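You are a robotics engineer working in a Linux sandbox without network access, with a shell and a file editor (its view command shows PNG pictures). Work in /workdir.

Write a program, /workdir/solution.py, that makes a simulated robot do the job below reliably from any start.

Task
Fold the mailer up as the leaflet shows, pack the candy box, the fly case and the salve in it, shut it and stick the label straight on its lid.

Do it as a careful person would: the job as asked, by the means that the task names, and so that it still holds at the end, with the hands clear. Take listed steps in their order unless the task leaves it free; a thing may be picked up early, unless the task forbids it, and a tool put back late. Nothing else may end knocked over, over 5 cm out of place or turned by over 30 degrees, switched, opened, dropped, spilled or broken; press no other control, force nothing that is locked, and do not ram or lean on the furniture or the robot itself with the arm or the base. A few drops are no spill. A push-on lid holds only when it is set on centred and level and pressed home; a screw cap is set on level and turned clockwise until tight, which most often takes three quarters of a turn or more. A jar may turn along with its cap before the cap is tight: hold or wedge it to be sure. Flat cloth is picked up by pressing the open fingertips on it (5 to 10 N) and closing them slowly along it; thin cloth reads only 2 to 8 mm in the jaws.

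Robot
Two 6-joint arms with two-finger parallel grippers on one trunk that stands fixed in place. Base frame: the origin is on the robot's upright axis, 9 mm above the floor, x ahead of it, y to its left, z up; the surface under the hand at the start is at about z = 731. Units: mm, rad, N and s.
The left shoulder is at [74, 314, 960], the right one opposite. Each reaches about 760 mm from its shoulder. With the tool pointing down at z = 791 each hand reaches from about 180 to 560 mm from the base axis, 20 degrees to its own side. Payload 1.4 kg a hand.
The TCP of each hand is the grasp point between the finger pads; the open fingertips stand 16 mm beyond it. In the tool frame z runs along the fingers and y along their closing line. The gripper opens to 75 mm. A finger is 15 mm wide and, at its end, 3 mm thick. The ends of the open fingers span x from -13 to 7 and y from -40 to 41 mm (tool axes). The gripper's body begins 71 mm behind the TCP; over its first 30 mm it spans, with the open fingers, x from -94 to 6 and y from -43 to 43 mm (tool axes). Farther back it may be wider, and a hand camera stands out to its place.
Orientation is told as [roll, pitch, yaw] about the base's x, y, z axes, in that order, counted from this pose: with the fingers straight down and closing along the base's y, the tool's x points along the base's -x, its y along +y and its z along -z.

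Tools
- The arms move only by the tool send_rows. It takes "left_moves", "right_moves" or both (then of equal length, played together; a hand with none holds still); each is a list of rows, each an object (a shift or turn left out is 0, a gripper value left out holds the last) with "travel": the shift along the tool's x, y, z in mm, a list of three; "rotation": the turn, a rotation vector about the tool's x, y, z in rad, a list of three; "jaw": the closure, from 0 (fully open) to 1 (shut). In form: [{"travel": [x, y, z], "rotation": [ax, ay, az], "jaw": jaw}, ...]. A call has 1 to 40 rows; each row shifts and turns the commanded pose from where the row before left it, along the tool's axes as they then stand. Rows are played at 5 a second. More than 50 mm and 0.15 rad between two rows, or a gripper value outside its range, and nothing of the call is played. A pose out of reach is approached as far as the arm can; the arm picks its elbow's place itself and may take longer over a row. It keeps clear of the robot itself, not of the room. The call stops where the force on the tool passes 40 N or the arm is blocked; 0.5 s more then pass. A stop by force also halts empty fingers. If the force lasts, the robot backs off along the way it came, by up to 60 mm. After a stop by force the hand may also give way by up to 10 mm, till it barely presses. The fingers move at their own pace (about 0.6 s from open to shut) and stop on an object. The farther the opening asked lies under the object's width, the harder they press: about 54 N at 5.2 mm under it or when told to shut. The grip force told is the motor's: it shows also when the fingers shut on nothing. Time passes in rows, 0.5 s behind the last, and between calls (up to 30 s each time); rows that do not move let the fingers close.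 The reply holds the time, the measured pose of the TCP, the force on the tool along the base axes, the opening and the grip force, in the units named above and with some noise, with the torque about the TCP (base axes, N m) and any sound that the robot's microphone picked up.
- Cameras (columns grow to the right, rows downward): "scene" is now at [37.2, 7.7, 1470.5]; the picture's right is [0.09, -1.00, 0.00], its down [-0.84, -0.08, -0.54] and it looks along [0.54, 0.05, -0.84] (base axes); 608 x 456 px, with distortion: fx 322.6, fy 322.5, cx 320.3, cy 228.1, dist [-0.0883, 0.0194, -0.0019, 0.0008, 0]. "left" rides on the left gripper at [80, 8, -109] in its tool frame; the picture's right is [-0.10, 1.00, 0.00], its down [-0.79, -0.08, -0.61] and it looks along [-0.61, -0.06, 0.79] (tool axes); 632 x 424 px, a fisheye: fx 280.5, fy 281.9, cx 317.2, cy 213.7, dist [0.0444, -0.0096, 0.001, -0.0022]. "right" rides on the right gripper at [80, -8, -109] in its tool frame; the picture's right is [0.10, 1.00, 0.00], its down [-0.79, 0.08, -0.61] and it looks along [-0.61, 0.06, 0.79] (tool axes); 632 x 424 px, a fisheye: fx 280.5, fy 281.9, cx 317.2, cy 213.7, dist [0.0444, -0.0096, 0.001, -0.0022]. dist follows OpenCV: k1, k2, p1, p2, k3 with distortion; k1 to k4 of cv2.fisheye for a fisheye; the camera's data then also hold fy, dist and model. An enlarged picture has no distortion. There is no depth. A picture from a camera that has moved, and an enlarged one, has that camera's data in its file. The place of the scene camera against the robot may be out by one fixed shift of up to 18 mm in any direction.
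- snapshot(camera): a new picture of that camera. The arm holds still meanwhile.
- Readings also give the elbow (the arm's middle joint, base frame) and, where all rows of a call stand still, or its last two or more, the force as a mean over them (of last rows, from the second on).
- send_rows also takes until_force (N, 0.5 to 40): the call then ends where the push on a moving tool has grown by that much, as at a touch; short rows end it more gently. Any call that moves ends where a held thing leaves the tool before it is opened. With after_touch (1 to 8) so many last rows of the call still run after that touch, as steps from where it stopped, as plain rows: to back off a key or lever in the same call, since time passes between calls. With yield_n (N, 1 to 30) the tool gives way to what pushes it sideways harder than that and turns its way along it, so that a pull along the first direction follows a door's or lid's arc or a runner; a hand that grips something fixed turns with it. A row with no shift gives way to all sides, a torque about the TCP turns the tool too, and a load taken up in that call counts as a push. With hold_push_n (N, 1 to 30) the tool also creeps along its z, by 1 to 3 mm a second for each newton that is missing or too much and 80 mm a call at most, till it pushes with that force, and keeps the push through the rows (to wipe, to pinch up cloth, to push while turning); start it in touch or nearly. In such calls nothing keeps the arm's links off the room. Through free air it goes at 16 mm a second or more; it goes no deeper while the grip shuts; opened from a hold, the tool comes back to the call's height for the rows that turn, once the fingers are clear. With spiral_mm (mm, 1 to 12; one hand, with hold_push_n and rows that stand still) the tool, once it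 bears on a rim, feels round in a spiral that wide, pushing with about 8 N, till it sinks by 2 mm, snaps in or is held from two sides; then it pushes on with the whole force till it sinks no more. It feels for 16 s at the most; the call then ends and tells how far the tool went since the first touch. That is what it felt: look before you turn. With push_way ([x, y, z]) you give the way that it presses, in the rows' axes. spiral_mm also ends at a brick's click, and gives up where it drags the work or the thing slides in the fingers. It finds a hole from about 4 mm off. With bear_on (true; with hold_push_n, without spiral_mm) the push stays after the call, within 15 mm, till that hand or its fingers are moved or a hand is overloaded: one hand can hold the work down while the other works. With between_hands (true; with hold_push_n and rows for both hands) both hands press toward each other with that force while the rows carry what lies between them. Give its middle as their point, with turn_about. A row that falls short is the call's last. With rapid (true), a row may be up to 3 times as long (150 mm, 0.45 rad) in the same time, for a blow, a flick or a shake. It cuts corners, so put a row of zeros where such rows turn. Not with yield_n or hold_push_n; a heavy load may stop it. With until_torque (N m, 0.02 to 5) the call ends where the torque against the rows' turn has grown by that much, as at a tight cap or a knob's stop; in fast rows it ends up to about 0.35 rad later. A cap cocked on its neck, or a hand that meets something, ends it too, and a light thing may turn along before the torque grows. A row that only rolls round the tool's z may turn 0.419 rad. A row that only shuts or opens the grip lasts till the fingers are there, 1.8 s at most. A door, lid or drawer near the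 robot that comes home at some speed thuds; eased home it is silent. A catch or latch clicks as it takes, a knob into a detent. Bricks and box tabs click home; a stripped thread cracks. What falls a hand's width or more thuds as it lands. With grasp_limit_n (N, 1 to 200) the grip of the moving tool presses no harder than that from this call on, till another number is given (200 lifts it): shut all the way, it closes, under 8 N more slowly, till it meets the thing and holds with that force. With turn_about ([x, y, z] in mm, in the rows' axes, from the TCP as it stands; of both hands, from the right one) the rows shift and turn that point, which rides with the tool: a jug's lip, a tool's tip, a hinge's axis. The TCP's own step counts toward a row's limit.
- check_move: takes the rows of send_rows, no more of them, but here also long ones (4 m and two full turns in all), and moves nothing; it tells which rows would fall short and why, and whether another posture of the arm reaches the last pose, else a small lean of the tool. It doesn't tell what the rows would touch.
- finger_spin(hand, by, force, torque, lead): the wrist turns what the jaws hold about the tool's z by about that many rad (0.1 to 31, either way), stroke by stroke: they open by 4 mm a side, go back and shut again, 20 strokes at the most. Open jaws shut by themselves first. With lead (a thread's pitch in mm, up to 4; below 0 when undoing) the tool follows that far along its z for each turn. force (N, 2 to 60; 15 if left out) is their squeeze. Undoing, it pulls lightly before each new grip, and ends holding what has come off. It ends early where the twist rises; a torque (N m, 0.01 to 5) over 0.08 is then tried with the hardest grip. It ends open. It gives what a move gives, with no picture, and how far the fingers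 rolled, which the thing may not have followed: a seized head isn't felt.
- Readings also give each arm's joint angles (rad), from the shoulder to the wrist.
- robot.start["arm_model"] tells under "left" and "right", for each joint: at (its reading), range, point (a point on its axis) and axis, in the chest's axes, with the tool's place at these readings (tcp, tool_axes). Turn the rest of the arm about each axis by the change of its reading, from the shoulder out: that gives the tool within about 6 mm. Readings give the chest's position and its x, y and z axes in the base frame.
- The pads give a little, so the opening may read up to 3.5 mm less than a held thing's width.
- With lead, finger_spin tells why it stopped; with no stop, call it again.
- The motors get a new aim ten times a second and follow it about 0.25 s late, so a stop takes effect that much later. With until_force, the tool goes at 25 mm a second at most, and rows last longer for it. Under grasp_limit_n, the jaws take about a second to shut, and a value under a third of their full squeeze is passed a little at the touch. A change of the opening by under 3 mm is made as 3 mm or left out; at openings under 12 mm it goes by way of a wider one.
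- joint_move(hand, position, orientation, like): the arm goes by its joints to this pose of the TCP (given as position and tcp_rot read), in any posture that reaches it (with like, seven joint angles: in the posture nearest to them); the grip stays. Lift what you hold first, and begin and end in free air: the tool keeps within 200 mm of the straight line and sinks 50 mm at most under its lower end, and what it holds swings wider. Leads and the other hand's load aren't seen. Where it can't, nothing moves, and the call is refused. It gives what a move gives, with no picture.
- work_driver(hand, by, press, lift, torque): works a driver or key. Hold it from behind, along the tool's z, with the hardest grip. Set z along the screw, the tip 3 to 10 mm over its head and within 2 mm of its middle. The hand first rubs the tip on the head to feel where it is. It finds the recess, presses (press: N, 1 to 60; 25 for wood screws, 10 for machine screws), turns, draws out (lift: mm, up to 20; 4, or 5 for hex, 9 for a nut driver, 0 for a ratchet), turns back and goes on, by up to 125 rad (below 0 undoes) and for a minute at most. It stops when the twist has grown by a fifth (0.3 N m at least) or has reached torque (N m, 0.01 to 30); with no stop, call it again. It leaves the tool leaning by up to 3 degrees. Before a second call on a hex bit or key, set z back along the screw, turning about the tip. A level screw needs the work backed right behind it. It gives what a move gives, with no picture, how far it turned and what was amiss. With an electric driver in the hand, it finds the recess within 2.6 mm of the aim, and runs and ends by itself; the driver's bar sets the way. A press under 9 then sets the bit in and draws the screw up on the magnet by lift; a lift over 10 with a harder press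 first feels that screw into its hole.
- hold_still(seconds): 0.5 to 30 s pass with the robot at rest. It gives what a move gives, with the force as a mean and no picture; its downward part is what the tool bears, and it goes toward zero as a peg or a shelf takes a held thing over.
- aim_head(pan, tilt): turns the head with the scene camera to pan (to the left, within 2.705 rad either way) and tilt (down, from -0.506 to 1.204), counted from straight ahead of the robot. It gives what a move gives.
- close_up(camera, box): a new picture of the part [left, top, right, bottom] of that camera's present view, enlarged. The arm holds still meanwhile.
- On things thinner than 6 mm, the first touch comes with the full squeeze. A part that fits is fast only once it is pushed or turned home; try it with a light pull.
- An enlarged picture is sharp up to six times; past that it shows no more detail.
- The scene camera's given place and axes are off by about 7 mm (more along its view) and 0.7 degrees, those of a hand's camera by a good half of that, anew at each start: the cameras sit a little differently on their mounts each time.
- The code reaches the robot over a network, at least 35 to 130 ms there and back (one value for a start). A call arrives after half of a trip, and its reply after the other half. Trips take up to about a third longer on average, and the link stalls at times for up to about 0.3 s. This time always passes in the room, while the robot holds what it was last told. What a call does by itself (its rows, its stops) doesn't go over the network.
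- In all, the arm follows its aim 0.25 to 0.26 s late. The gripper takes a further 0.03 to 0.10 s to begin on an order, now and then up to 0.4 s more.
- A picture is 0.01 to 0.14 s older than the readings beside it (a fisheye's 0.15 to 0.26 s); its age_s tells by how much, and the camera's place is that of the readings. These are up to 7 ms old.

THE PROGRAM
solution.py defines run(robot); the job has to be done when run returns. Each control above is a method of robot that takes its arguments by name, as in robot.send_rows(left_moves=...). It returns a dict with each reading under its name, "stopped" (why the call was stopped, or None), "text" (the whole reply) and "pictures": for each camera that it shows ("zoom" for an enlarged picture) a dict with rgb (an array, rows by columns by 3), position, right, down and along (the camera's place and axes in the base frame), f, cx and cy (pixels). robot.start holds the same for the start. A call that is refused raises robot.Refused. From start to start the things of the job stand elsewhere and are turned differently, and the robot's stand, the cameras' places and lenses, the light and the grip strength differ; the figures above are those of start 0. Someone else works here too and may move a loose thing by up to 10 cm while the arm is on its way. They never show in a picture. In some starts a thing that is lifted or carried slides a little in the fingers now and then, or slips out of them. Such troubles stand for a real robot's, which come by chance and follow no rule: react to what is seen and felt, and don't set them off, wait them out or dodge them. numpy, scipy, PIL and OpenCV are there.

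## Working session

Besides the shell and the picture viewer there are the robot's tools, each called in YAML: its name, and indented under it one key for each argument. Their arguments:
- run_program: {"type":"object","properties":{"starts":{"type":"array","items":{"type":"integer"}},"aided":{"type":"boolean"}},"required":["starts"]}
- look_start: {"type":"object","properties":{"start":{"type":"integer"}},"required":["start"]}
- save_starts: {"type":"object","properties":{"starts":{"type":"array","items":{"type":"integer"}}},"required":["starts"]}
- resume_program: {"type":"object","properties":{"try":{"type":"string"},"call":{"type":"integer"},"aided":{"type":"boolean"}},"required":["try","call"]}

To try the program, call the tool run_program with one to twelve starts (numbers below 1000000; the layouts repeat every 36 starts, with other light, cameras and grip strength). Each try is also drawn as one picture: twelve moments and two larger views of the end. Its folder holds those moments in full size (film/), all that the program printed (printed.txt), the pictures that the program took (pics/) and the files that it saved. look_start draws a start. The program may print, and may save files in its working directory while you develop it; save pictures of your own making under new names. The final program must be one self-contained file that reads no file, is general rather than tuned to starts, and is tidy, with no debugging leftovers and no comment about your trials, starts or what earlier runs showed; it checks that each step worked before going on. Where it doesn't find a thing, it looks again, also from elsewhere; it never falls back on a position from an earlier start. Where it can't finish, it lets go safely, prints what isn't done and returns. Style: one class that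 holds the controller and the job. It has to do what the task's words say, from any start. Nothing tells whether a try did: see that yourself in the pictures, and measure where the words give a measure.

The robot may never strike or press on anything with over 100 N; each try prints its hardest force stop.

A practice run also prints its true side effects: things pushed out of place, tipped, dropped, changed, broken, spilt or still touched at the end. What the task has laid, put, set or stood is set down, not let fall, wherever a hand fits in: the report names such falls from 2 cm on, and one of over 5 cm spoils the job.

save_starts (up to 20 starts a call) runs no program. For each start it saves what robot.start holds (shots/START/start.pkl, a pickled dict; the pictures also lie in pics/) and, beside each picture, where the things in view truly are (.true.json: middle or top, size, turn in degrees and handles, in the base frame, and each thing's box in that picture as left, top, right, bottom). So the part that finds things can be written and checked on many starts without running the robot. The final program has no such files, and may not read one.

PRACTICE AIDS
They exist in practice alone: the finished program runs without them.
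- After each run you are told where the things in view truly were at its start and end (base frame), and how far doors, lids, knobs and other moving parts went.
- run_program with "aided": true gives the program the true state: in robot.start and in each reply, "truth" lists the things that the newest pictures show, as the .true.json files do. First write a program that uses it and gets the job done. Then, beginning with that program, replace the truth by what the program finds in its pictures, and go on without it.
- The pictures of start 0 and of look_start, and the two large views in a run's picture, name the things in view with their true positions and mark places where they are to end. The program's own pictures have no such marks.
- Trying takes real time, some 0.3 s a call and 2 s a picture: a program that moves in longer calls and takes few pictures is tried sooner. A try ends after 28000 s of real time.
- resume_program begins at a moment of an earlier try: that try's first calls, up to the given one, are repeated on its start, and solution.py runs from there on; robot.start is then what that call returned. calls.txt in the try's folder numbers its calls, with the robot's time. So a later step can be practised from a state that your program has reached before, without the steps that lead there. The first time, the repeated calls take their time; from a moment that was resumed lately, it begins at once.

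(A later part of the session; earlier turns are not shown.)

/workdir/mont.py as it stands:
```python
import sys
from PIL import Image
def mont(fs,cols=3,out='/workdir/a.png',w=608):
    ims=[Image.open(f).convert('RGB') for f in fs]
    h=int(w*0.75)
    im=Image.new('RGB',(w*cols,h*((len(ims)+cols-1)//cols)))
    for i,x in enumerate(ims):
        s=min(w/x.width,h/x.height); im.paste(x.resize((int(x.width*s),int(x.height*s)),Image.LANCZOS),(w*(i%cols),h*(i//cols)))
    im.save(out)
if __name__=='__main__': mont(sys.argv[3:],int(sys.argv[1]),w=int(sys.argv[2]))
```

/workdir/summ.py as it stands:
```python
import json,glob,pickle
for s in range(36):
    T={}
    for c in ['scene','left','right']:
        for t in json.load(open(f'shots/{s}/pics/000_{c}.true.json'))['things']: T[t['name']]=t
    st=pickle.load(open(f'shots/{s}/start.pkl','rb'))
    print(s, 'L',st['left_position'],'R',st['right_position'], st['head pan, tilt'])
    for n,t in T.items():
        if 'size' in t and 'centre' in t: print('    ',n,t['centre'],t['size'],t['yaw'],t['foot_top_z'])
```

```bash
cd /workdir && cat vis.py ctl.py dev.py mk.py last.sh
```

```text
HALF_OUTLINE = [(-98.5, 0), (-100.5, 6.5), (-104.5, 10), (-109, 11.3), (-109, 90), (-107, 92), (-105.5, 113),
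                (-91.5, 136.5), (-58.5, 136.5), (-55, 133), (-52.5, 135), (-52.5, 151.3), (-48.5, 152), (-45, 213.5),
                (45, 213.5), (48.5, 152), (52.5, 151.3), (52.5, 135), (55, 133), (58.5, 136.5), (91.5, 136.5),
                (105.5, 113), (107, 92), (111.5, 82.2), (116, 94.5), (124, 106), (133, 115), (146, 125), (156, 130),
                (185.5, 130), (202, 82.2), (209.1, 82.2), (209.5, 76.7), (241, 76.7), (248.5, 75.2), (255, 71),
                (259.3, 64.5), (260.8, 56.7)]
OUTLINE = np.array(HALF_OUTLINE + [(x, -y) for x, y in HALF_OUTLINE[:0:-1]], float)


def along_edges(polygon, spacing=5.0):
    """Points on the longer edges of a clockwise polygon, with their outward normals."""
    points, normals = [], []
    for a, b in zip(polygon, np.roll(polygon, -1, 0)):
        length = np.linalg.norm(b - a)
        n = int((length - 2) / spacing)
        for t in (np.arange(n) + 1) / (n + 1):
            points.append([*(a + t * (b - a)), 0])
            normals.append([(a[1] - b[1]) / length, (b[0] - a[0]) / length, 0])
    return np.array(points), np.array(normals)


def greenness(pic):
    if "green" not in pic:
        rgb = cv2.GaussianBlur(pic["rgb"].astype(np.float32), (0, 0), 0.7)
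        pic["green"] = (rgb[..., 1] - rgb[..., 0]) / (rgb[..., 1] + rgb[..., 0] + 20)
    return pic["green"]


def find_edges(pic, T, points, normals, reach):
    """Where green gives way to wood near the projected points: pixels, normals, which were found."""
    P = put(T, points)
    p = project(pic, P)
    t = unit(project(pic, put(T, points + np.cross(normals, [0, 0, 1]))) - p + 1e-9)
    n = np.c_[t[:, 1], -t[:, 0]]
    n *= np.sign(np.sum(n * (project(pic, put(T, points + normals)) - p), 1))[:, None]
    s = np.arange(-reach - 3, reach + 3.1, 0.5)
    g = sample(greenness(pic), p[:, None] + s[:, None] * n[:, None])
    inside, outside = g[:, :-12], g[:, 12:]
    score = (g[:, 4:-8] - g[:, 8:-4]) * (inside > 0.06) * (outside < -0.025)
    k = np.argmax(score * (1 - 0.3 * np.abs(s[6:-6]) / reach), 1)
    i = np.arange(len(p))
    window = g[i[:, None], k[:, None] + np.arange(13)]
    share = (window - window[:, -1:]) / np.maximum(window[:, :1] - window[:, -1:], 1e-3)
    offset = s[k] + 0.5 * (np.clip(share, 0, 1).sum(1) - 0.5)
    return p + offset[:, None] * n, n, (score[i, k] > 0.05) & (unit(P)[:, 2] > 0.45)


def fit_outline(pic, T, reaches=(25, 15, 8, 4, 3)):
    """The flat blank's frame in the camera's, from a guess T; also how many edge points agree."""
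    points, normals = along_edges(OUTLINE)
    points[:, 2] = np.where(np.sum((inv(T)[:3, 3] - points) * normals, 1) > 0, 0.0, 1.5)
    x = np.zeros(6)
    for reach in reaches:
        q, n, ok = find_edges(pic, small(x) @ T, points, normals, reach)

        def miss(x):
            d = np.sum((project(pic, put(small(x) @ T, points[ok])) - q[ok]) * n[ok], 1)
            return np.r_[d, x[:3] / 15, x[3:] / 0.08]
        fit = least_squares(miss, x, loss="cauchy", f_scale=reach / 4, x_scale=[1, 1, 1, .005, .005, .005])
        x = fit.x
    return small(x) @ T, int(np.sum(np.abs(fit.fun[:-6]) < 1)), int(ok.sum())


def match_outline(pic, T, yaws, span):
    """A rough frame of the flat blank in the plane z = 0 of the frame T, as the camera has it."""
    cell = 5.0
    ticks = np.arange(-span - 300, span + 301, cell)
    x, y = np.meshgrid(ticks, ticks)
    P = put(T, np.dstack([x, y, 0 * x]))
    g = sample(greenness(pic), project(pic, P)) * (unit(P)[..., 2] > 0.5)
    seen = (g > 0.08).astype(np.float32) - (g < -0.04)
    best = (-np.inf, None)
    for yaw in yaws:
        R = turn([0, 0, 1], yaw)
        shape = np.zeros((121, 121), np.float32)
        cv2.fillPoly(shape, [np.round(OUTLINE @ R[:2, :2].T / cell + 60).astype(np.int32)], 1)
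        shape = 2 * shape - cv2.dilate(shape, np.ones((13, 13)))
        _, score, _, (i, j) = cv2.minMaxLoc(cv2.matchTemplate(seen, shape, cv2.TM_CCORR))
        if score > best[0]:
            best = (score, frame([i * cell - span, j * cell - span, 0], R))
    return T @ best[1]
FRICTION_LAG = np.array([4.5, 13, 9, 10, 8, 8]) / 1000
STIFFNESS = np.array([80, 80, 80, 10, 10, 10.0])
SIDE = {"left": 1, "right": -1}
OTHER = {"left": "right", "right": "left"}
PARK = {h: frame([215, SIDE[h] * 400, 1000], DOWN) for h in HANDS}
ERROR_SPREAD = np.array([[20, 20, 20, .02, .02, .03], [.01, .02, .02, .04, .04, .08], [0, .001, .002, .006, .006, 0],
                         [0, 0, 0, .004, .004, .002], [4, 4, 4, .01, .01, .01]])


class Trouble(Exception):
    """A step that did not work."""


class Ctl:
    def __init__(self, robot):
        self.robot = robot
        self.state = robot.start
        self.arm = {h: arm_model(robot.start, h) for h in HANDS}
        self.sent = {h: self.reading(h) for h in HANDS}
        self.q = {h: self.motors(h) for h in HANDS}
        self.goal = dict(self.sent)
        self.box = np.eye(4)
        self.way = {h: np.zeros(6) for h in HANDS}
        self.trim = {h: np.zeros(6) for h in HANDS}
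        self.push = {h: np.zeros(3) for h in HANDS}

    def reading(self, hand):
        R = Rot.from_euler("xyz", self.state[hand + "_tcp_rot"]).as_matrix()
        return frame(self.state[hand + "_position"], R @ DOWN)

    def motors(self, hand):
        return inverse(self.arm[hand], self.reading(hand), np.array(self.state[hand + "_joint angles"])[JOINTS])[0]

    def tool(self, hand):
        return true_tool(self.arm[hand], self.motors(hand))

    def solve(self, hand, goal, q):
        """Motor angles that bring the real tool to goal, and the miss in mm."""
        arm = self.arm[hand]
        for _ in range(4):
            before = q
            q, miss = inverse(arm, goal @ inv(true_tool(arm, q)) @ forward(arm, q)[0], q)
            if np.abs(q - before).max() < 0.02:
                break
        return q, miss

    def move(self, paths, speed=150, jaw=None, push=None, rest=0):
        """Lead the hands along their lists of frames, together. push: the force (N) to end with."""
        paths = {h: p if isinstance(p, list) else [p] for h, p in paths.items()}
        jaw, push = jaw or {}, push or {}
        legs = max([len(p) for p in paths.values()] + [1])
        for h in [*jaw, *push]:
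            paths.setdefault(h, [self.goal[h]] * legs)
        forces = {h: np.broadcast_to(push.get(h, (0, 0, 0)), (legs, 3)) @ self.box[:3, :3].T for h in paths}
        plan = {h: [] for h in paths}
        for leg in range(legs):
            gaps = [inv(self.goal[h]) @ path[leg] for h, path in paths.items()]
            count = 1 + int(max(max(np.linalg.norm(D[:3, 3]) / (speed / 5),
                                    np.linalg.norm(rotvec(D)) / min(0.12, speed / 400)) for D in gaps))
            for h, path in paths.items():
                first, force = self.goal[h], self.push[h]
                for t in np.arange(1, count + 1) / count:
                    self.goal[h] = between(first, path[leg], t)
                    self.push[h] = force + t * (forces[h][leg] - force)
                    q, miss = self.solve(h, self.goal[h], self.q[h])
                    if miss > 2:
                        print("   reach", h, round(miss), q.round(2))
                    self.way[h] = np.clip(self.way[h] + (q - self.q[h]) / 0.003, -1, 1)
                    self.trim[h] *= np.exp(-np.abs(q - self.q[h]) / 0.05)
                    self.q[h] = q
                    plan[h].append(self.aim(h))
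        self.play(plan, jaw, rest)

    def aim(self, hand):
        """The pose to command so that the motors come to self.q, against friction and the wanted push."""
        arm, q = self.arm[hand], self.q[hand]
        give = forward(arm, q)[1][:3].T @ self.push[hand] / 1000 / STIFFNESS
        return forward(arm, np.clip(q + FRICTION_LAG * self.way[hand] + self.trim[hand] + give, *arm["range"].T))[0]

    def play(self, plan, jaw, rest=0):
        rows = {h: [] for h in plan}
        for poses in zip(*plan.values()):
            gaps = [inv(self.sent[h]) @ T for h, T in zip(plan, poses)]
            parts = 1 + int(max(max(np.linalg.norm(D[:3, 3]) / 49, np.linalg.norm(rotvec(D)) / 0.148) for D in gaps))
            for h, T in zip(plan, poses):
                for left in range(parts, 0, -1):
                    step = between(self.sent[h], T, 1 / left)
                    D, self.sent[h] = inv(self.sent[h]) @ step, step
                    rows[h].append({"travel": D[:3, 3].tolist(), "rotation": rotvec(D).tolist()})
        for h, opening in jaw.items():
            rows[h][0]["jaw"] = float(np.clip(1 - opening / 75, 0, 1))
        rows = {h + "_moves": r + [{}] * rest for h, r in rows.items()}
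        for i in range(0, len(next(iter(rows.values()))), 40):
            self.state = self.robot.send_rows(**{key: r[i:i + 40] for key, r in rows.items()})
            for l in self.state['text'].split('\n'):
                if not l.startswith(('left_','right_','left joints','right joints','clock','chest','head')): print('  !',l)
            if self.state["stopped"]:
                raise Trouble("a move was stopped: %s" % self.state["stopped"])

    def settle(self, *hands, within=1.2):
        """Take out what friction has left between the goal and the tool, in free air."""
        for _ in range(4):
            off = [h for h in hands if np.linalg.norm(self.tool(h)[:3, 3] - self.goal[h][:3, 3]) > within]
            if not off:
                return
            for h in off:
                gap = self.q[h] - self.motors(h)
                back = (gap * self.way[h] < 0) & (np.abs(gap) > 0.0015)
                self.trim[h] = np.where(back, 0, self.trim[h] + 0.8 * gap)
                self.way[h] = np.where(back, 0.8 * np.sign(gap), self.way[h])
            self.play({h: [self.aim(h)] for h in off}, {})

    def at(self, point, axes, tip=(0, 0, TIP)):
        """The tool frame with these axes that has its point tip at point, both in the mailer's frame."""
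        return self.box @ frame(point, axes) @ frame(-np.array(tip, float))

    def joint_move(self, hand, pose):
        angles = Rot.from_matrix(pose[:3, :3] @ DOWN).as_euler("xyz")
        self.state = self.robot.joint_move(hand=hand, position=pose[:3, 3].tolist(), orientation=angles.tolist(),
                                           like=self.state[hand + "_joint angles"])
        self.sent[hand] = pose
        self.q[hand] = inverse(self.arm[hand], pose, self.motors(hand))[0]
        self.goal[hand] = true_tool(self.arm[hand], self.q[hand])

    def look(self, point, radius):
        """An enlarged picture of the head's camera round a point; pic["T"] maps the world into it."""
        P = put(self.scene["T"], point)
        u, v = project(self.scene, P)
        half = max(radius * self.scene["f"] / P[2], 38)
        height, width = self.scene["rgb"].shape[:2]
        box = np.clip([u - half * 4 / 3, v - half, u + half * 4 / 3, v + half], 0, [width, height] * 2)
        self.last = self.robot.close_up(camera="scene", box=[int(b) for b in box])
        pic = dict(self.last["pictures"]["zoom"])
        pic["T"] = inv(self.level @ camera_frame(pic))
        return pic

    def find_blank(self):
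        self.move({h: [frame([215, self.goal[h][1, 3], 1000], DOWN), PARK[h]] for h in HANDS}, speed=220)
        for h in HANDS:
            self.joint_move(h, frame([0, 0, 15]) @ PARK[h])
        self.state = self.robot.aim_head(pan=0.08, tilt=1.05)
        self.scene = dict(self.robot.snapshot(camera="scene")["pictures"]["scene"])
        self.level = np.eye(4)
        C = camera_frame(self.scene)
        self.scene["T"] = inv(C)
        rough = C @ match_outline(self.scene, inv(C) @ frame([420, 0, 741]), range(0, 360, 5), 300)
        pic = self.look(put(rough, [50, 0, 0]), 240)
        T, good, _ = fit_outline(pic, pic["T"] @ rough)
        box = inv(pic["T"]) @ T
        self.box = frame(box[:3, 3], turn([0, 0, 1], heading(box)))
        self.level = self.box @ inv(box)
        self.scene["T"] = inv(self.level @ C)
        print('blank', self.box[:3, 3], heading(box), good)

    def fingertips(self, pics):
        """The pixels of the two open fingertips: the top ends of what looks alike in all the pictures."""
        pic = pics[0]
        tint = np.std([greenness(p) for p in pics], 0) + np.mean([np.abs(greenness(p) - np.median(greenness(p)[360:400, 280:360])) for p in pics], 0)
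        tips = []
        for u, v in project(pic, put(inv(pic["mount"]), FINGERTIPS)):
            du, dv = np.meshgrid(np.arange(-30, 30, 0.25), np.arange(-25, 45, 0.25))
            patch = sample(tint, np.dstack([u + du, v + dv]))
            dark = patch < (np.percentile(patch[-60:], 15) + np.median(patch[:100, 80:160])) / 2
            _, labels, stats, _ = cv2.connectedComponentsWithStats(dark.astype(np.uint8))
            finger = labels == 1 + np.argmax(stats[1:, 4])
            top = dv[finger].min()
            tips.append([u + du[finger & (dv < top + 2.5)].mean(), v + top])
        return np.array(tips)

    def calibrate(self, hand):
        """Find the arm's errors from views of the flat blank through the hand's own camera."""
        arm, s = self.arm[hand], SIDE[hand]
        views, pics = [], []
        shift = np.eye(4)
        centre = put(self.box, [40, 0, 0])
        for yaw, inward, forward_, dx, dy, height in CALIBRATION_VIEWS:
            R = turn([1, 0, 0], -s * inward) @ turn([0, 1, 0], -forward_) @ turn([0, 0, 1], -s * yaw) @ DOWN
            for nearer in (0, 40, 80, 120, 160):
                place = centre + [dx, s * dy, height]
                goal = frame(place + nearer * unit((arm["point"][0] - place) * [1, 1, 0]), R)
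                if self.solve(hand, goal, self.q[hand])[1] < 1:
                    break
            else:
                continue
            self.move({hand: goal}, speed=220, rest=1)
            pic = dict(self.robot.snapshot(camera=hand)["pictures"][hand])
            C = camera_frame(pic)
            pic["mount"] = inv(self.reading(hand)) @ C
            pics.append(pic)
            guess = inv(C) @ shift @ self.box
            T, good, found = fit_outline(pic, match_outline(pic, guess, range(-9, 10, 3), 60))
            print(hand, good, found)
            if good > 70 and good > 0.85 * found:
                views.append((self.motors(hand), self.box @ inv(T)))
        mount = between(pics[0]["mount"], pics[-1]["mount"], 0.5)
        tips = self.fingertips(pics)

        def miss(x):
            e = x.reshape(5, 6) * ERROR_SPREAD
            K = mount @ small(e[4])
            out = [x * 0.6, (project(pic, put(inv(K), FINGERTIPS)) - tips).ravel() * 1.5]
            for q, C in views:
                E = K @ inv(C) @ true_tool(arm, q, e)
                out += [E[:3, 3], rotvec(E) * 200]
            return np.concatenate(out)
        fit = least_squares(miss, np.zeros(30), loss="soft_l1", f_scale=1.5, max_nfev=25)
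        arm["error"] = fit.x.reshape(5, 6) * ERROR_SPREAD
        arm["mount"] = mount @ small(arm["error"][4])
        print(hand, 'cal', fit.fun[30:34].round(1), fit.fun[34:].reshape(-1, 6).std(0).round(2), '\n', fit.x.reshape(5, 6).round(1))
        self.goal[hand] = true_tool(arm, self.q[hand])
        self.move({hand: PARK[hand]}, speed=220)


def lean(yaw=0.0, left=0.0, ahead=0.0):
    """Tool axes: fingers down, turned by yaw, then swung to point to the left and ahead (degrees)."""
    return turn([1, 0, 0], left) @ turn([0, 1, 0], -ahead) @ turn([0, 0, 1], yaw) @ DOWN


def heading(T):
    return float(np.degrees(np.arctan2(T[1, 0], T[0, 0])))


FINGERTIPS = [[6.5, -39.3, 16], [6.5, 39.3, 16]]
CALIBRATION_VIEWS = [(0, 0, 0, -50, 30, 170), (-35, 20, 10, -60, 100, 130), (-10, 42, 0, -60, 150, 125),
                     (15, 35, 25, -130, 80, 125), (20, 0, 30, -160, 0, 125), (45, 10, 5, -60, -20, 125),
                     (60, -8, -8, -10, 130, 125), (90, 28, 0, -30, 170, 125), (90, 10, 30, -110, 60, 125),
                     (130, 25, 15, -20, 90, 140)]
import pickle, time, base64, traceback
from PIL import Image
np.set_printoptions(precision=1,suppress=True,linewidth=200)
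SHORT={'mailer front wall':'F','mailer back wall':'B','mailer lid':'lid','mailer tuck flap':'tuck'}
for _a,_b in (('left','L'),('right','R')):
    SHORT.update({f'mailer {_a} front ear':_b+'fe',f'mailer {_a} back ear':_b+'be',f'mailer {_a} outer wall':_b+'o',f'mailer {_a} wall top':_b+'t',f'mailer {_a} inner wall':_b+'i',f'mailer {_a} lid wing':_b+'w'})
class Count:
    def __init__(s,robot,n): s.r=robot; s.n=n; s.start=robot.start; s.Refused=robot.Refused
    def __getattr__(s,k):
        def f(**kw):
            s.n+=1; return getattr(s.r,k)(**kw)
        return f
class Dev(Top):
    def save(s,name):
        d={k:v for k,v in s.__dict__.items() if k not in('robot','last')}
        d['scene']={k:v for k,v in s.scene.items() if k not in('green',)}; d['scene']['rgb']=np.zeros((456,608,0),np.uint8); d['n']=s.robot.n
        pickle.dump(d,open(name+'.state','wb')); print('SAVED',name,'call',s.robot.n)
    def see(s,tag,r=190,at=(30,0,30)):
        pic=s.look(put(s.box,at),r); Image.fromarray(pic['rgb']).save('v_%03d_%s.png'%(s.robot.n,tag))
        s.truth={t['name']:t for t in s.last.get('truth',[])}; m=s.truth.get('mailer',{})
        print('[%s] t=%.0f'%(tag,s.state['clock']),m.get('centre'),m.get('yaw'),m.get('tilt'),' '.join('%s=%.0f'%(v,s.truth[k]['now']) for k,v in SHORT.items() if k in s.truth and abs(s.truth[k]['now'])>0.6))
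        return pic
    def cam(s,h,tag):
        Image.fromarray(s.robot.snapshot(camera=h)['pictures'][h]['rgb']).save('v_%03d_%s.png'%(s.robot.n,tag))
    def rep(s,h,tag='',off=(0,0,16)):
        print('  ',tag,h,'tip',put(inv(s.box)@s.tool(h),off),'goal',put(inv(s.box)@s.goal[h],off),'F',np.array(s.state[h+'_wrist_force']),'w',s.state[h+'_gripper_width'],'dq',(1000*(s.motors(h)-inverse(s.arm[h],s.sent[h],s.q[h])[0])).round())
def run(robot):
    if STATE:
        j=Dev.__new__(Dev); j.__dict__.update(pickle.loads(base64.b64decode(STATE))); j.robot=Count(robot,j.n)
    else: j=Dev(Count(robot,0))
    try: exp(j)
    except Exception: traceback.print_exc(); print(traceback.format_exc()); j.see('err')
    print(' '*3000)
import sys,base64,glob,pickle,os
# mk.py exp.py [statefile]
st=''
if len(sys.argv)>2:
    f=sys.argv[2]
    if not os.path.exists(f): f=sorted(glob.glob(f'runs/*{"_start"+sys.argv[3] if len(sys.argv)>3 else ""}/{f}.state'))[-1]
    b=open(f,'rb').read(); st=base64.b64encode(b).decode(); print('resume',f,'call',pickle.loads(b)['n'])
parts=[open(f).read() for f in ('base.py','vis.py','ctl.py')]
parts.append(open('job.py').read()+'\nTop=Job\n' if os.path.exists('job.py') else 'Top=Ctl\n')
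open('solution.py','w').write('\n\n'.join(parts)+f'\nSTATE={st!r}\n'+open('dev.py').read()+open(sys.argv[1]).read())
#!/bin/bash
# last.sh [cols] [width]: print newest run's output, montage of v_ pictures into a.png
d=$(ls -d runs/* | tail -1); echo $d; grep -v '^ *$' $d/printed.txt | cut -c1-260
ls $d/v_*.png >/dev/null 2>&1 && python3 mont.py ${1:-3} ${2:-480} $d/v_*.png
```

```bash
cd /workdir && python summ.py; cat e.py; ls runs
```

```text
0 L [219.8, 507.9, 1006.0] R [264.8, -56.8, 947.2] [0.093, 1.004]
     mailer [456.0, 27.0, 733.0] [186.0, 103.0, 3.0] -88.0 [731.0, 734.0]
     candy box [550.0, 343.0, 740.0] [80.0, 48.0, 17.0] -52.0 [731.0, 748.0]
     fly case [601.0, 231.0, 740.0] [95.0, 36.0, 17.0] 12.0 [731.0, 748.0]
     salve [554.0, 446.0, 740.0] [49.0, 49.0, 17.0] 72.0 [731.0, 748.0]
     label [427.0, -286.0, 807.0] [60.0, 75.0, 0.0] -68.0 [806.0, 807.0]
     label feeder [470.0, -269.0, 769.0] [120.0, 118.0, 75.0] -68.0 [731.0, 806.0]
1 L [318.5, 235.5, 964.2] R [270.0, -51.8, 964.8] [0.049, 1.052]
     mailer [334.0, -14.0, 750.0] [186.0, 103.0, 3.0] -82.0 [749.0, 752.0]
     candy box [303.0, 291.0, 757.0] [80.0, 48.0, 17.0] 119.0 [749.0, 766.0]
     fly case [405.0, 400.0, 757.0] [95.0, 36.0, 17.0] 48.0 [749.0, 766.0]
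     salve [405.0, 266.0, 757.0] [49.0, 49.0, 17.0] -130.0 [749.0, 766.0]
     label [383.0, -327.0, 824.0] [60.0, 75.0, 0.0] -67.0 [824.0, 825.0]
2 L [300.7, 255.3, 994.7] R [269.1, -34.5, 965.7] [0.093, 1.114]
     mailer [307.0, 38.0, 751.0] [186.0, 103.0, 3.0] -93.0 [749.0, 752.0]
     candy box [430.0, 409.0, 758.0] [80.0, 48.0, 17.0] -62.0 [749.0, 766.0]
     fly case [444.0, 262.0, 758.0] [95.0, 36.0, 17.0] -171.0 [749.0, 766.0]
     salve [282.0, 352.0, 758.0] [49.0, 49.0, 17.0] -90.0 [749.0, 766.0]
     label [338.0, -286.0, 825.0] [60.0, 75.0, 0.0] -66.0 [824.0, 825.0]
3 L [323.7, 318.4, 993.0] R [392.0, -402.1, 944.7] [0.267, 1.126]
     mailer [372.0, 61.0, 732.0] [186.0, 103.0, 3.0] -98.0 [730.0, 733.0]
     candy box [373.0, 482.0, 739.0] [80.0, 48.0, 17.0] 21.0 [730.0, 747.0]
     fly case [251.0, 395.0, 739.0] [95.0, 36.0, 17.0] -74.0 [730.0, 747.0]
     salve [270.0, 281.0, 739.0] [49.0, 49.0, 17.0] -98.0 [730.0, 747.0]
     label [517.0, -245.0, 806.0] [60.0, 75.0, 0.0] -83.0 [805.0, 806.0]
     label feeder [563.0, -239.0, 768.0] [120.0, 118.0, 75.0] -83.0 [730.0, 805.0]
     mailer leaflet [554.0, 493.0, 863.0] [420.0, 193.0, 265.0] -82.0 [730.0, 996.0]
4 L [326.0, 268.1, 950.5] R [376.9, -446.0, 950.0] [0.298, 0.911]
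     mailer [414.0, 31.0, 736.0] [186.0, 103.0, 3.0] -102.0 [734.0, 737.0]
     candy box [530.0, 332.0, 743.0] [80.0, 48.0, 17.0] 128.0 [734.0, 751.0]
     fly case [339.0, 345.0, 743.0] [95.0, 36.0, 17.0] -138.0 [734.0, 751.0]
     salve [320.0, 243.0, 743.0] [49.0, 49.0, 17.0] 101.0 [734.0, 751.0]
     label [468.0, -217.0, 810.0] [60.0, 75.0, 0.0] -122.0 [809.0, 810.0]
     label feeder [506.0, -241.0, 772.0] [120.0, 118.0, 75.0] -122.0 [734.0, 809.0]
5 L [325.2, 223.9, 957.7] R [297.0, -402.4, 956.3] [0.283, 1.08]
     mailer [421.0, 7.0, 744.0] [186.0, 103.0, 3.0] 82.0 [742.0, 745.0]
     candy box [473.0, 353.0, 751.0] [80.0, 48.0, 17.0] 178.0 [742.0, 759.0]
     fly case [376.0, 476.0, 751.0] [95.0, 36.0, 17.0] 159.0 [742.0, 759.0]
     salve [400.0, 273.0, 751.0] [49.0, 49.0, 17.0] -21.0 [742.0, 759.0]
     label [475.0, -306.0, 818.0] [60.0, 75.0, 0.0] -59.0 [817.0, 818.0]
     label feeder [514.0, -282.0, 780.0] [120.0, 118.0, 75.0] -59.0 [742.0, 817.0]
6 L [268.3, 455.8, 997.3] R [318.5, -531.9, 954.0] [-0.202, 0.995]
     mailer [468.0, -123.0, 740.0] [186.0, 103.0, 3.0] -98.0 [738.0, 741.0]
     candy box [623.0, 238.0, 747.0] [80.0, 48.0, 17.0] -91.0 [738.0, 755.0]
     fly case [500.0, 245.0, 747.0] [95.0, 36.0, 17.0] -75.0 [738.0, 755.0]
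     salve [618.0, 113.0, 747.0] [49.0, 49.0, 17.0] 170.0 [738.0, 755.0]
     label [567.0, -363.0, 814.0] [60.0, 75.0, 0.0] -132.0 [813.0, 814.0]
     label feeder [600.0, -394.0, 776.0] [120.0, 118.0, 75.0] -132.0 [738.0, 813.0]
7 L [274.2, 411.5, 958.2] R [267.4, 50.1, 960.7] [0.356, 1.072]
     mailer [339.0, 132.0, 744.0] [186.0, 103.0, 3.0] -94.0 [743.0, 746.0]
     candy box [433.0, 466.0, 751.0] [80.0, 48.0, 17.0] -62.0 [743.0, 760.0]
     fly case [376.0, 590.0, 751.0] [95.0, 36.0, 17.0] -144.0 [743.0, 760.0]
     salve [272.0, 436.0, 751.0] [49.0, 49.0, 17.0] 0.0 [743.0, 760.0]
     label [607.0, -137.0, 818.0] [60.0, 75.0, 0.0] -65.0 [818.0, 819.0]
8 L [313.7, 423.1, 1005.0] R [272.2, 4.8, 965.2] [0.265, 1.117]
     mailer [342.0, 111.0, 750.0] [186.0, 103.0, 3.0] -113.0 [749.0, 752.0]
     candy box [226.0, 449.0, 757.0] [80.0, 48.0, 17.0] -177.0 [749.0, 766.0]
     fly case [357.0, 449.0, 757.0] [95.0, 36.0, 17.0] 23.0 [749.0, 766.0]
     salve [232.0, 308.0, 757.0] [49.0, 49.0, 17.0] -109.0 [749.0, 766.0]
     label [431.0, -227.0, 824.0] [60.0, 75.0, 0.0] -121.0 [823.0, 824.0]
9 L [350.1, 187.4, 955.2] R [284.2, -430.3, 953.5] [0.072, 1.019]
     mailer [466.0, -45.0, 741.0] [186.0, 103.0, 3.0] -86.0 [739.0, 742.0]
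     candy box [498.0, 421.0, 748.0] [80.0, 48.0, 17.0] 57.0 [739.0, 756.0]
     fly case [532.0, 279.0, 748.0] [95.0, 36.0, 17.0] 175.0 [739.0, 756.0]
     salve [419.0, 302.0, 748.0] [49.0, 49.0, 17.0] 92.0 [739.0, 756.0]
     label [478.0, -323.0, 814.0] [60.0, 75.0, 0.0] -120.0 [814.0, 815.0]
     label feeder [517.0, -345.0, 777.0] [120.0, 118.0, 75.0] -120.0 [739.0, 814.0]
10 L [240.1, 598.2, 950.3] R [271.1, -26.7, 952.1] [0.127, 1.147]
     mailer [273.0, -8.0, 736.0] [186.0, 103.0, 3.0] -99.0 [735.0, 738.0]
     candy box [415.0, 274.0, 743.0] [80.0, 48.0, 17.0] -145.0 [735.0, 752.0]
     fly case [414.0, 445.0, 743.0] [95.0, 36.0, 17.0] 19.0 [735.0, 752.0]
     salve [239.0, 427.0, 743.0] [49.0, 49.0, 17.0] 33.0 [735.0, 752.0]
     label [474.0, -291.0, 810.0] [60.0, 75.0, 0.0] -68.0 [810.0, 811.0]
11 L [314.5, 111.4, 977.4] R [325.8, -525.3, 957.1] [0.014, 0.894]
     mailer [480.0, -120.0, 741.0] [186.0, 103.0, 3.0] -83.0 [739.0, 742.0]
     candy box [409.0, 145.0, 748.0] [80.0, 48.0, 17.0] -107.0 [739.0, 756.0]
     fly case [465.0, 305.0, 748.0] [95.0, 36.0, 17.0] 105.0 [739.0, 756.0]
     salve [382.0, 256.0, 748.0] [49.0, 49.0, 17.0] 66.0 [739.0, 756.0]
     label [627.0, -377.0, 815.0] [60.0, 75.0, 0.0] -49.0 [814.0, 815.0]
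12 L [256.0, 473.8, 1020.9] R [312.5, -120.8, 957.7] [-0.127, 1.117]
     mailer [359.0, -144.0, 743.0] [186.0, 103.0, 3.0] 32.0 [742.0, 745.0]
     candy box [579.0, 344.0, 750.0] [80.0, 48.0, 17.0] 101.0 [742.0, 759.0]
     fly case [452.0, 378.0, 750.0] [95.0, 36.0, 17.0] 75.0 [742.0, 759.0]
     salve [391.0, 224.0, 750.0] [49.0, 49.0, 17.0] 124.0 [742.0, 759.0]
     label [237.0, -380.0, 817.0] [60.0, 75.0, 0.0] -90.0 [817.0, 818.0]
13 L [216.9, 613.4, 954.7] R [310.7, -370.7, 950.8] [0.26, 0.979]
     mailer [385.0, 66.0, 739.0] [186.0, 103.0, 3.0] -61.0 [737.0, 740.0]
     candy box [485.0, 464.0, 746.0] [80.0, 48.0, 17.0] -112.0 [737.0, 754.0]
     fly case [376.0, 481.0, 746.0] [95.0, 36.0, 17.0] -34.0 [737.0, 754.0]
     salve [328.0, 358.0, 746.0] [49.0, 49.0, 17.0] 35.0 [737.0, 754.0]
     label [622.0, -206.0, 813.0] [60.0, 75.0, 0.0] -53.0 [812.0, 813.0]
     label feeder [659.0, -178.0, 775.0] [120.0, 118.0, 75.0] -53.0 [737.0, 812.0]
14 L [284.8, 274.0, 957.7] R [273.8, -28.1, 959.2] [0.192, 1.077]
     mailer [369.0, -6.0, 744.0] [186.0, 103.0, 3.0] -67.0 [743.0, 746.0]
     candy box [472.0, 299.0, 751.0] [80.0, 48.0, 17.0] 94.0 [743.0, 760.0]
     fly case [440.0, 457.0, 751.0] [95.0, 36.0, 17.0] 1.0 [743.0, 760.0]
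     salve [303.0, 353.0, 751.0] [49.0, 49.0, 17.0] 158.0 [743.0, 760.0]
     label [549.0, -284.0, 818.0] [60.0, 75.0, 0.0] -101.0 [818.0, 819.0]
15 L [272.0, 580.0, 951.0] R [326.5, -72.7, 949.4] [0.202, 1.03]
     mailer [463.0, 20.0, 734.0] [186.0, 103.0, 3.0] -108.0 [733.0, 736.0]
     candy box [434.0, 415.0, 741.0] [80.0, 48.0, 17.0] 169.0 [733.0, 750.0]
     fly case [387.0, 235.0, 741.0] [95.0, 36.0, 17.0] 173.0 [733.0, 750.0]
     salve [477.0, 297.0, 741.0] [49.0, 49.0, 17.0] 90.0 [733.0, 750.0]
     label [585.0, -271.0, 808.0] [60.0, 75.0, 0.0] -93.0 [808.0, 809.0]
16 L [269.4, 451.5, 1012.2] R [304.4, -134.5, 980.5] [-0.271, 1.094]
     mailer [433.0, -141.0, 733.0] [186.0, 103.0, 3.0] -69.0 [731.0, 734.0]
     candy box [424.0, 178.0, 740.0] [80.0, 48.0, 17.0] 118.0 [731.0, 748.0]
     fly case [552.0, 206.0, 740.0] [95.0, 36.0, 17.0] 54.0 [731.0, 748.0]
     salve [535.0, 342.0, 740.0] [49.0, 49.0, 17.0] 81.0 [731.0, 748.0]
     label [438.0, -424.0, 806.0] [60.0, 75.0, 0.0] -90.0 [806.0, 807.0]
17 L [297.0, 155.0, 1010.2] R [298.6, -146.1, 990.8] [-0.077, 1.054]
     mailer [477.0, -100.0, 741.0] [186.0, 103.0, 3.0] -93.0 [740.0, 743.0]
     candy box [456.0, 235.0, 748.0] [80.0, 48.0, 17.0] -80.0 [740.0, 757.0]
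     fly case [526.0, 382.0, 748.0] [95.0, 36.0, 17.0] -32.0 [740.0, 757.0]
     salve [362.0, 114.0, 748.0] [49.0, 49.0, 17.0] 2.0 [740.0, 757.0]
     label [469.0, -368.0, 815.0] [60.0, 75.0, 0.0] -125.0 [815.0, 816.0]
18 L [291.2, 170.6, 1016.6] R [283.2, -428.8, 999.6] [0.009, 1.073]
     mailer [539.0, -32.0, 739.0] [186.0, 103.0, 3.0] 137.0 [738.0, 741.0]
     candy box [462.0, 242.0, 746.0] [80.0, 48.0, 17.0] 107.0 [738.0, 755.0]
     fly case [342.0, 308.0, 746.0] [95.0, 36.0, 17.0] 84.0 [738.0, 755.0]
     salve [438.0, 392.0, 746.0] [49.0, 49.0, 17.0] -99.0 [738.0, 755.0]
     label [260.0, -344.0, 813.0] [60.0, 75.0, 0.0] -90.0 [812.0, 814.0]
     label feeder [305.0, -344.0, 775.0] [120.0, 118.0, 75.0] -90.0 [738.0, 813.0]
19 L [328.9, 524.1, 955.0] R [257.5, -96.6, 1018.8] [-0.096, 1.03]
     mailer [394.0, -104.0, 740.0] [186.0, 103.0, 3.0] -121.0 [738.0, 741.0]
     candy box [559.0, 244.0, 747.0] [80.0, 48.0, 17.0] -108.0 [738.0, 755.0]
     fly case [441.0, 296.0, 747.0] [95.0, 36.0, 17.0] 109.0 [738.0, 755.0]
     salve [482.0, 156.0, 747.0] [49.0, 49.0, 17.0] -123.0 [738.0, 755.0]
     label [467.0, -404.0, 814.0] [60.0, 75.0, 0.0] -126.0 [813.0, 814.0]
20 L [353.4, 356.4, 947.2] R [401.3, -382.2, 941.0] [0.323, 0.976]
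     mailer [445.0, 122.0, 733.0] [186.0, 103.0, 3.0] 171.0 [731.0, 734.0]
     candy box [382.0, 320.0, 740.0] [80.0, 48.0, 17.0] 157.0 [731.0, 748.0]
     fly case [289.0, 389.0, 740.0] [95.0, 36.0, 17.0] -84.0 [731.0, 748.0]
     salve [212.0, 439.0, 740.0] [49.0, 49.0, 17.0] -88.0 [731.0, 748.0]
     label [371.0, -239.0, 806.0] [60.0, 75.0, 0.0] -77.0 [806.0, 807.0]
     label feeder [416.0, -229.0, 769.0] [120.0, 118.0, 75.0] -77.0 [731.0, 806.0]
     mailer leaflet [544.0, 514.0, 864.0] [420.0, 193.0, 265.0] -83.0 [731.0, 996.0]
21 L [314.0, 241.5, 986.3] R [283.9, -428.7, 987.9] [0.058, 0.955]
     mailer [489.0, -39.0, 737.0] [186.0, 103.0, 3.0] -84.0 [736.0, 739.0]
     candy box [390.0, 359.0, 744.0] [80.0, 48.0, 17.0] 100.0 [736.0, 753.0]
     fly case [488.0, 316.0, 744.0] [95.0, 36.0, 17.0] 59.0 [736.0, 753.0]
     salve [400.0, 233.0, 744.0] [49.0, 49.0, 17.0] 55.0 [736.0, 753.0]
     label [658.0, -233.0, 811.0] [60.0, 75.0, 0.0] -116.0 [810.0, 812.0]
     mailer leaflet [692.0, 343.0, 868.0] [420.0, 193.0, 265.0] -88.0 [736.0, 1001.0]
22 L [311.5, 247.0, 964.7] R [302.7, -383.9, 962.4] [0.012, 0.972]
     mailer [411.0, 75.0, 751.0] [186.0, 103.0, 3.0] 114.0 [749.0, 752.0]
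     candy box [479.0, 310.0, 758.0] [80.0, 48.0, 17.0] 88.0 [749.0, 766.0]
     fly case [453.0, 425.0, 758.0] [95.0, 36.0, 17.0] -22.0 [749.0, 766.0]
     salve [304.0, 334.0, 758.0] [49.0, 49.0, 17.0] 101.0 [749.0, 766.0]
     label [275.0, -318.0, 824.0] [60.0, 75.0, 0.0] -79.0 [824.0, 825.0]
     label feeder [319.0, -309.0, 787.0] [120.0, 118.0, 75.0] -79.0 [749.0, 824.0]
23 L [233.5, 493.1, 1019.3] R [270.0, -54.9, 963.5] [-0.122, 0.963]
     mailer [459.0, -22.0, 748.0] [186.0, 103.0, 3.0] -72.0 [747.0, 750.0]
     candy box [525.0, 254.0, 755.0] [80.0, 48.0, 17.0] 19.0 [747.0, 764.0]
     fly case [348.0, 304.0, 755.0] [95.0, 36.0, 17.0] 93.0 [747.0, 764.0]
     salve [494.0, 386.0, 755.0] [49.0, 49.0, 17.0] 110.0 [747.0, 764.0]
     label [599.0, -354.0, 822.0] [60.0, 75.0, 0.0] -39.0 [821.0, 823.0]
24 L [267.4, 456.4, 982.0] R [306.0, -138.3, 1017.3] [-0.321, 0.923]
     mailer [486.0, -141.0, 743.0] [186.0, 103.0, 3.0] 122.0 [741.0, 744.0]
     candy box [474.0, 316.0, 750.0] [80.0, 48.0, 17.0] 177.0 [741.0, 758.0]
     fly case [572.0, 164.0, 750.0] [95.0, 36.0, 17.0] -65.0 [741.0, 758.0]
     salve [572.0, 287.0, 750.0] [49.0, 49.0, 17.0] 165.0 [741.0, 758.0]
     label [425.0, -437.0, 817.0] [60.0, 75.0, 0.0] -78.0 [816.0, 817.0]
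25 L [277.3, 281.5, 949.4] R [274.0, -33.3, 981.7] [0.094, 1.025]
     mailer [448.0, 85.0, 736.0] [186.0, 103.0, 3.0] -117.0 [735.0, 738.0]
     candy box [541.0, 368.0, 743.0] [80.0, 48.0, 17.0] -60.0 [735.0, 752.0]
     fly case [396.0, 387.0, 743.0] [95.0, 36.0, 17.0] 99.0 [735.0, 752.0]
     salve [386.0, 269.0, 743.0] [49.0, 49.0, 17.0] -102.0 [735.0, 752.0]
     label [534.0, -305.0, 810.0] [60.0, 75.0, 0.0] -87.0 [809.0, 811.0]
26 L [339.2, 370.6, 976.5] R [401.3, -369.3, 939.3] [0.335, 1.182]
     mailer [377.0, 163.0, 733.0] [186.0, 103.0, 3.0] -93.0 [731.0, 734.0]
     candy box [338.0, 628.0, 740.0] [80.0, 48.0, 17.0] 91.0 [731.0, 748.0]
     fly case [291.0, 487.0, 740.0] [95.0, 36.0, 17.0] -102.0 [731.0, 748.0]
     salve [197.0, 473.0, 740.0] [49.0, 49.0, 17.0] -144.0 [731.0, 748.0]
     label [434.0, -160.0, 807.0] [60.0, 75.0, 0.0] -63.0 [806.0, 807.0]
     label feeder [475.0, -139.0, 769.0] [120.0, 118.0, 75.0] -63.0 [731.0, 806.0]
     mailer leaflet [534.0, 611.0, 864.0] [420.0, 193.0, 265.0] -81.0 [731.0, 997.0]
27 L [288.8, 422.7, 985.3] R [328.6, -218.8, 958.0] [-0.314, 1.04]
     mailer [401.0, -152.0, 743.0] [186.0, 103.0, 3.0] -116.0 [742.0, 745.0]
     candy box [559.0, 110.0, 750.0] [80.0, 48.0, 17.0] 72.0 [742.0, 759.0]
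     fly case [350.0, 54.0, 750.0] [95.0, 36.0, 17.0] -135.0 [742.0, 759.0]
     salve [420.0, 158.0, 750.0] [49.0, 49.0, 17.0] 12.0 [742.0, 759.0]
     label [490.0, -433.0, 817.0] [60.0, 75.0, 0.0] -78.0 [817.0, 818.0]
28 L [354.6, 352.8, 951.5] R [302.8, -388.0, 948.9] [0.173, 1.121]
     mailer [503.0, 26.0, 737.0] [186.0, 103.0, 3.0] 27.0 [736.0, 739.0]
     candy box [338.0, 345.0, 744.0] [80.0, 48.0, 17.0] -98.0 [736.0, 753.0]
     fly case [410.0, 492.0, 744.0] [95.0, 36.0, 17.0] 44.0 [736.0, 753.0]
     salve [227.0, 289.0, 744.0] [49.0, 49.0, 17.0] -144.0 [736.0, 753.0]
     label [399.0, -206.0, 811.0] [60.0, 75.0, 0.0] -120.0 [810.0, 812.0]
     label feeder [438.0, -229.0, 773.0] [120.0, 118.0, 75.0] -120.0 [736.0, 811.0]
     mailer leaflet [593.0, 488.0, 868.0] [420.0, 193.0, 265.0] -89.0 [736.0, 1001.0]
29 L [285.5, 276.6, 947.3] R [296.2, -404.5, 988.0] [-0.012, 0.892]
     mailer [408.0, -18.0, 734.0] [186.0, 103.0, 3.0] -73.0 [732.0, 735.0]
     candy box [336.0, 391.0, 741.0] [80.0, 48.0, 17.0] 1.0 [732.0, 749.0]
     fly case [482.0, 298.0, 741.0] [95.0, 36.0, 17.0] -116.0 [732.0, 749.0]
     salve [434.0, 437.0, 741.0] [49.0, 49.0, 17.0] -89.0 [732.0, 749.0]
     label [574.0, -238.0, 807.0] [60.0, 75.0, 0.0] -118.0 [807.0, 808.0]
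30 L [338.3, 202.9, 964.7] R [321.1, -94.2, 965.0] [0.082, 1.07]
     mailer [360.0, -78.0, 750.0] [186.0, 103.0, 3.0] -84.0 [748.0, 751.0]
     candy box [474.0, 203.0, 757.0] [80.0, 48.0, 17.0] 11.0 [748.0, 765.0]
     fly case [490.0, 342.0, 757.0] [95.0, 36.0, 17.0] -38.0 [748.0, 765.0]
     salve [271.0, 348.0, 757.0] [49.0, 49.0, 17.0] 93.0 [748.0, 765.0]
     label [524.0, -293.0, 824.0] [60.0, 75.0, 0.0] -61.0 [823.0, 824.0]
31 L [319.7, 103.7, 953.2] R [359.3, -231.0, 973.2] [-0.073, 1.077]
     mailer [351.0, -152.0, 739.0] [186.0, 103.0, 3.0] -100.0 [737.0, 740.0]
     candy box [496.0, 157.0, 746.0] [80.0, 48.0, 17.0] -129.0 [737.0, 754.0]
     fly case [498.0, 289.0, 746.0] [95.0, 36.0, 17.0] 130.0 [737.0, 754.0]
     salve [376.0, 140.0, 746.0] [49.0, 49.0, 17.0] -51.0 [737.0, 754.0]
     label [405.0, -332.0, 812.0] [60.0, 75.0, 0.0] -127.0 [812.0, 813.0]
     label feeder [441.0, -360.0, 775.0] [120.0, 118.0, 75.0] -127.0 [737.0, 812.0]
32 L [179.8, 529.9, 1024.1] R [272.0, 4.1, 964.3] [0.031, 1.105]
     mailer [426.0, 133.0, 749.0] [186.0, 103.0, 3.0] -141.0 [747.0, 750.0]
     candy box [563.0, 441.0, 756.0] [80.0, 48.0, 17.0] -130.0 [747.0, 764.0]
     fly case [404.0, 411.0, 756.0] [95.0, 36.0, 17.0] 117.0 [747.0, 764.0]
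     salve [510.0, 342.0, 756.0] [49.0, 49.0, 17.0] -152.0 [747.0, 764.0]
     label [483.0, -214.0, 823.0] [60.0, 75.0, 0.0] -112.0 [822.0, 823.0]
33 L [305.2, 290.8, 969.5] R [273.6, -29.2, 948.0] [0.257, 1.094]
     mailer [339.0, 0.0, 734.0] [186.0, 103.0, 3.0] -66.0 [732.0, 735.0]
     candy box [213.0, 401.0, 741.0] [80.0, 48.0, 17.0] 134.0 [732.0, 749.0]
     fly case [383.0, 340.0, 741.0] [95.0, 36.0, 17.0] 84.0 [732.0, 749.0]
     salve [301.0, 304.0, 741.0] [49.0, 49.0, 17.0] 8.0 [732.0, 749.0]
     label [551.0, -189.0, 807.0] [60.0, 75.0, 0.0] -112.0 [807.0, 808.0]
34 L [197.0, 518.9, 1025.5] R [301.9, -386.8, 950.2] [0.213, 1.145]
     mailer [419.0, 33.0, 737.0] [186.0, 103.0, 3.0] -67.0 [735.0, 738.0]
     candy box [538.0, 513.0, 744.0] [80.0, 48.0, 17.0] -11.0 [735.0, 752.0]
     fly case [507.0, 399.0, 744.0] [95.0, 36.0, 17.0] -168.0 [735.0, 752.0]
     salve [486.0, 297.0, 744.0] [49.0, 49.0, 17.0] 29.0 [735.0, 752.0]
     label [593.0, -174.0, 811.0] [60.0, 75.0, 0.0] -76.0 [810.0, 811.0]
     label feeder [637.0, -163.0, 773.0] [120.0, 118.0, 75.0] -76.0 [735.0, 810.0]
35 L [276.6, 283.6, 982.5] R [273.4, -10.6, 962.1] [0.082, 1.079]
     mailer [383.0, 83.0, 747.0] [186.0, 103.0, 3.0] -121.0 [745.0, 748.0]
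     candy box [484.0, 330.0, 754.0] [80.0, 48.0, 17.0] -31.0 [745.0, 762.0]
     fly case [344.0, 369.0, 754.0] [95.0, 36.0, 17.0] 175.0 [745.0, 762.0]
     salve [464.0, 450.0, 754.0] [49.0, 49.0, 17.0] -63.0 [745.0, 762.0]
     label [484.0, -276.0, 821.0] [60.0, 75.0, 0.0] -74.0 [820.0, 821.0]
def exp(j):
    L,R='left','right'
    B=lean(0,-48,0); tp=(0,37.5,16)
    j.move({L:j.at([-25,210,2],B,tp)},speed=30,push={L:(0,-6,0)})
    def arc(a0,a1,f=6):
        an=np.radians(np.linspace(a0,a1,5)[1:])
        j.move({L:[j.at([-25,155+56*np.cos(a),2+56*np.sin(a)],B,tp) for a in an]},speed=30,push={L:[(0,-f*np.cos(a),-f*np.sin(a)) for a in an]})
        j.rep(L,a1,tp); j.see('lift',70,(0,160,30))
    for a0,a1 in ((0,15),(15,35),(35,55),(55,75),(75,90)): arc(a0,a1)
    j.move({L:j.at([-25,170,90],B,tp)},speed=25);j.see('out',70,(0,160,30))
    j.state=j.robot.hold_still(seconds=5); j.see('rel',70,(0,160,30))
    j.save('a')
003_start6
004_start6
005_start1
005_start4
005_start9
006_start1
007_start1
008_start1
009_start1
010_start1
011_start1
012_start1
013_start1
```

View /workdir/start0/pics/000_scene.png

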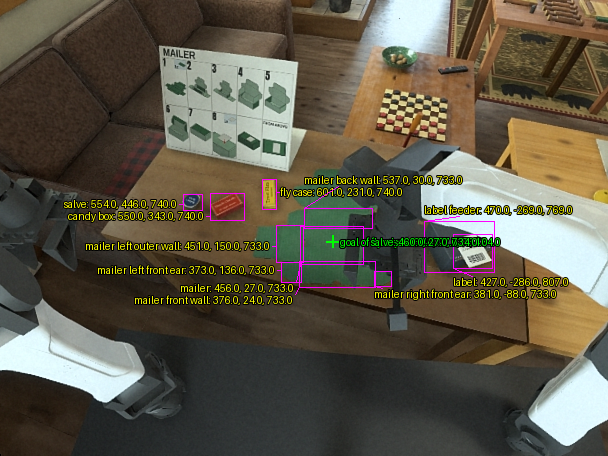

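```bash
cd /workdir && ls runs/013_start1 runs/013_start1/film runs/012_start1; ./last.sh; ls pics shots/1 runs/003_start6 runs/003_start6/pics| head -80
```

```text
runs/012_start1:
calls.txt
film
film.png
pics
printed.txt
solution.py
under.state
v_069_drag.png
v_073_in.png
v_075_in.png

runs/013_start1:
a.state
calls.txt
film
film.png
pics
printed.txt
solution.py
v_078_lift.png
v_080_lift.png
v_082_lift.png
v_084_lift.png
v_086_lift.png
v_088_out.png
v_090_rel.png

runs/013_start1/film:
00_85s.png
01_90s.png
02_90s.png
03_96s.png
04_96s.png
05_103s.png
06_103s.png
07_109s.png
08_109s.png
09_115s.png
10_115s.png
11_115s.png
runs/013_start1
   15 left tip [-25.1 209.5  13.3] goal [-25.  209.1  16.5] F [-0.7  5.1 -2.4] w 75.0 dq [-1.  7.  6.  3. 87. -2.]
[lift] t=100 [385.0, -8.0, 750.0] -81.0 0 Lo=3 Lt=2 Li=2
   35 left tip [-24.8 199.4  28.7] goal [-25.  200.9  34.1] F [ 0.3  1.1 -2.1] w 75.0 dq [ 14.   3.   5. -13.  53.  11.]
[lift] t=101 [385.0, -8.0, 750.0] -81.0 0 Li=1
   55 left tip [-25.7 188.2  38.4] goal [-25.  187.1  47.9] F [ 0.3 -0.1 -1.9] w 75.0 dq [14. 12. -1. -2. 21.  4.]
[lift] t=103 [385.0, -8.0, 750.0] -81.0 0 Li=1
   75 left tip [-28.  177.3  42.1] goal [-25.  169.5  56.1] F [ 1.4  0.7 -1.8] w 75.0 dq [14. 10. -1. 14. 21.  3.]
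[lift] t=105 [385.0, -8.0, 750.0] -81.0 0 Li=1
   90 left tip [-29.  167.9  40.9] goal [-25. 155.  58.] F [-0.2  0.7 -0.1] w 75.0 dq [14.  2. -2. 18. 26.  2.]
[lift] t=107 [385.0, -8.0, 750.0] -81.0 0 Li=1
[out] t=109 [385.0, -8.0, 750.0] -81.0 0 Li=1
[rel] t=115 [385.0, -8.0, 750.0] -81.0 0 Li=1
SAVED a call 90
pics:

runs/003_start6:
calls.txt
film
film.png
pics
printed.txt
solution.py
z_b1.png
z_blank.png
z_feeder.png
z_items.png
z_l1.png
z_l2.png
z_l3.png
z_l4.png
z_leaf.png

runs/003_start6/pics:
000_left.json
000_left.png
000_right.json
000_right.png
000_scene.json
000_scene.png
001_zoom.json
001_zoom.png
002_zoom.json
002_zoom.png
003_zoom.json
003_zoom.png
004_zoom.json
004_zoom.png
005_zoom.json
005_zoom.png
006_zoom.json
006_zoom.png
007_zoom.json
007_zoom.png
008_zoom.json
008_zoom.png
009_zoom.json
009_zoom.png

shots/1:
pics
start.pkl
```

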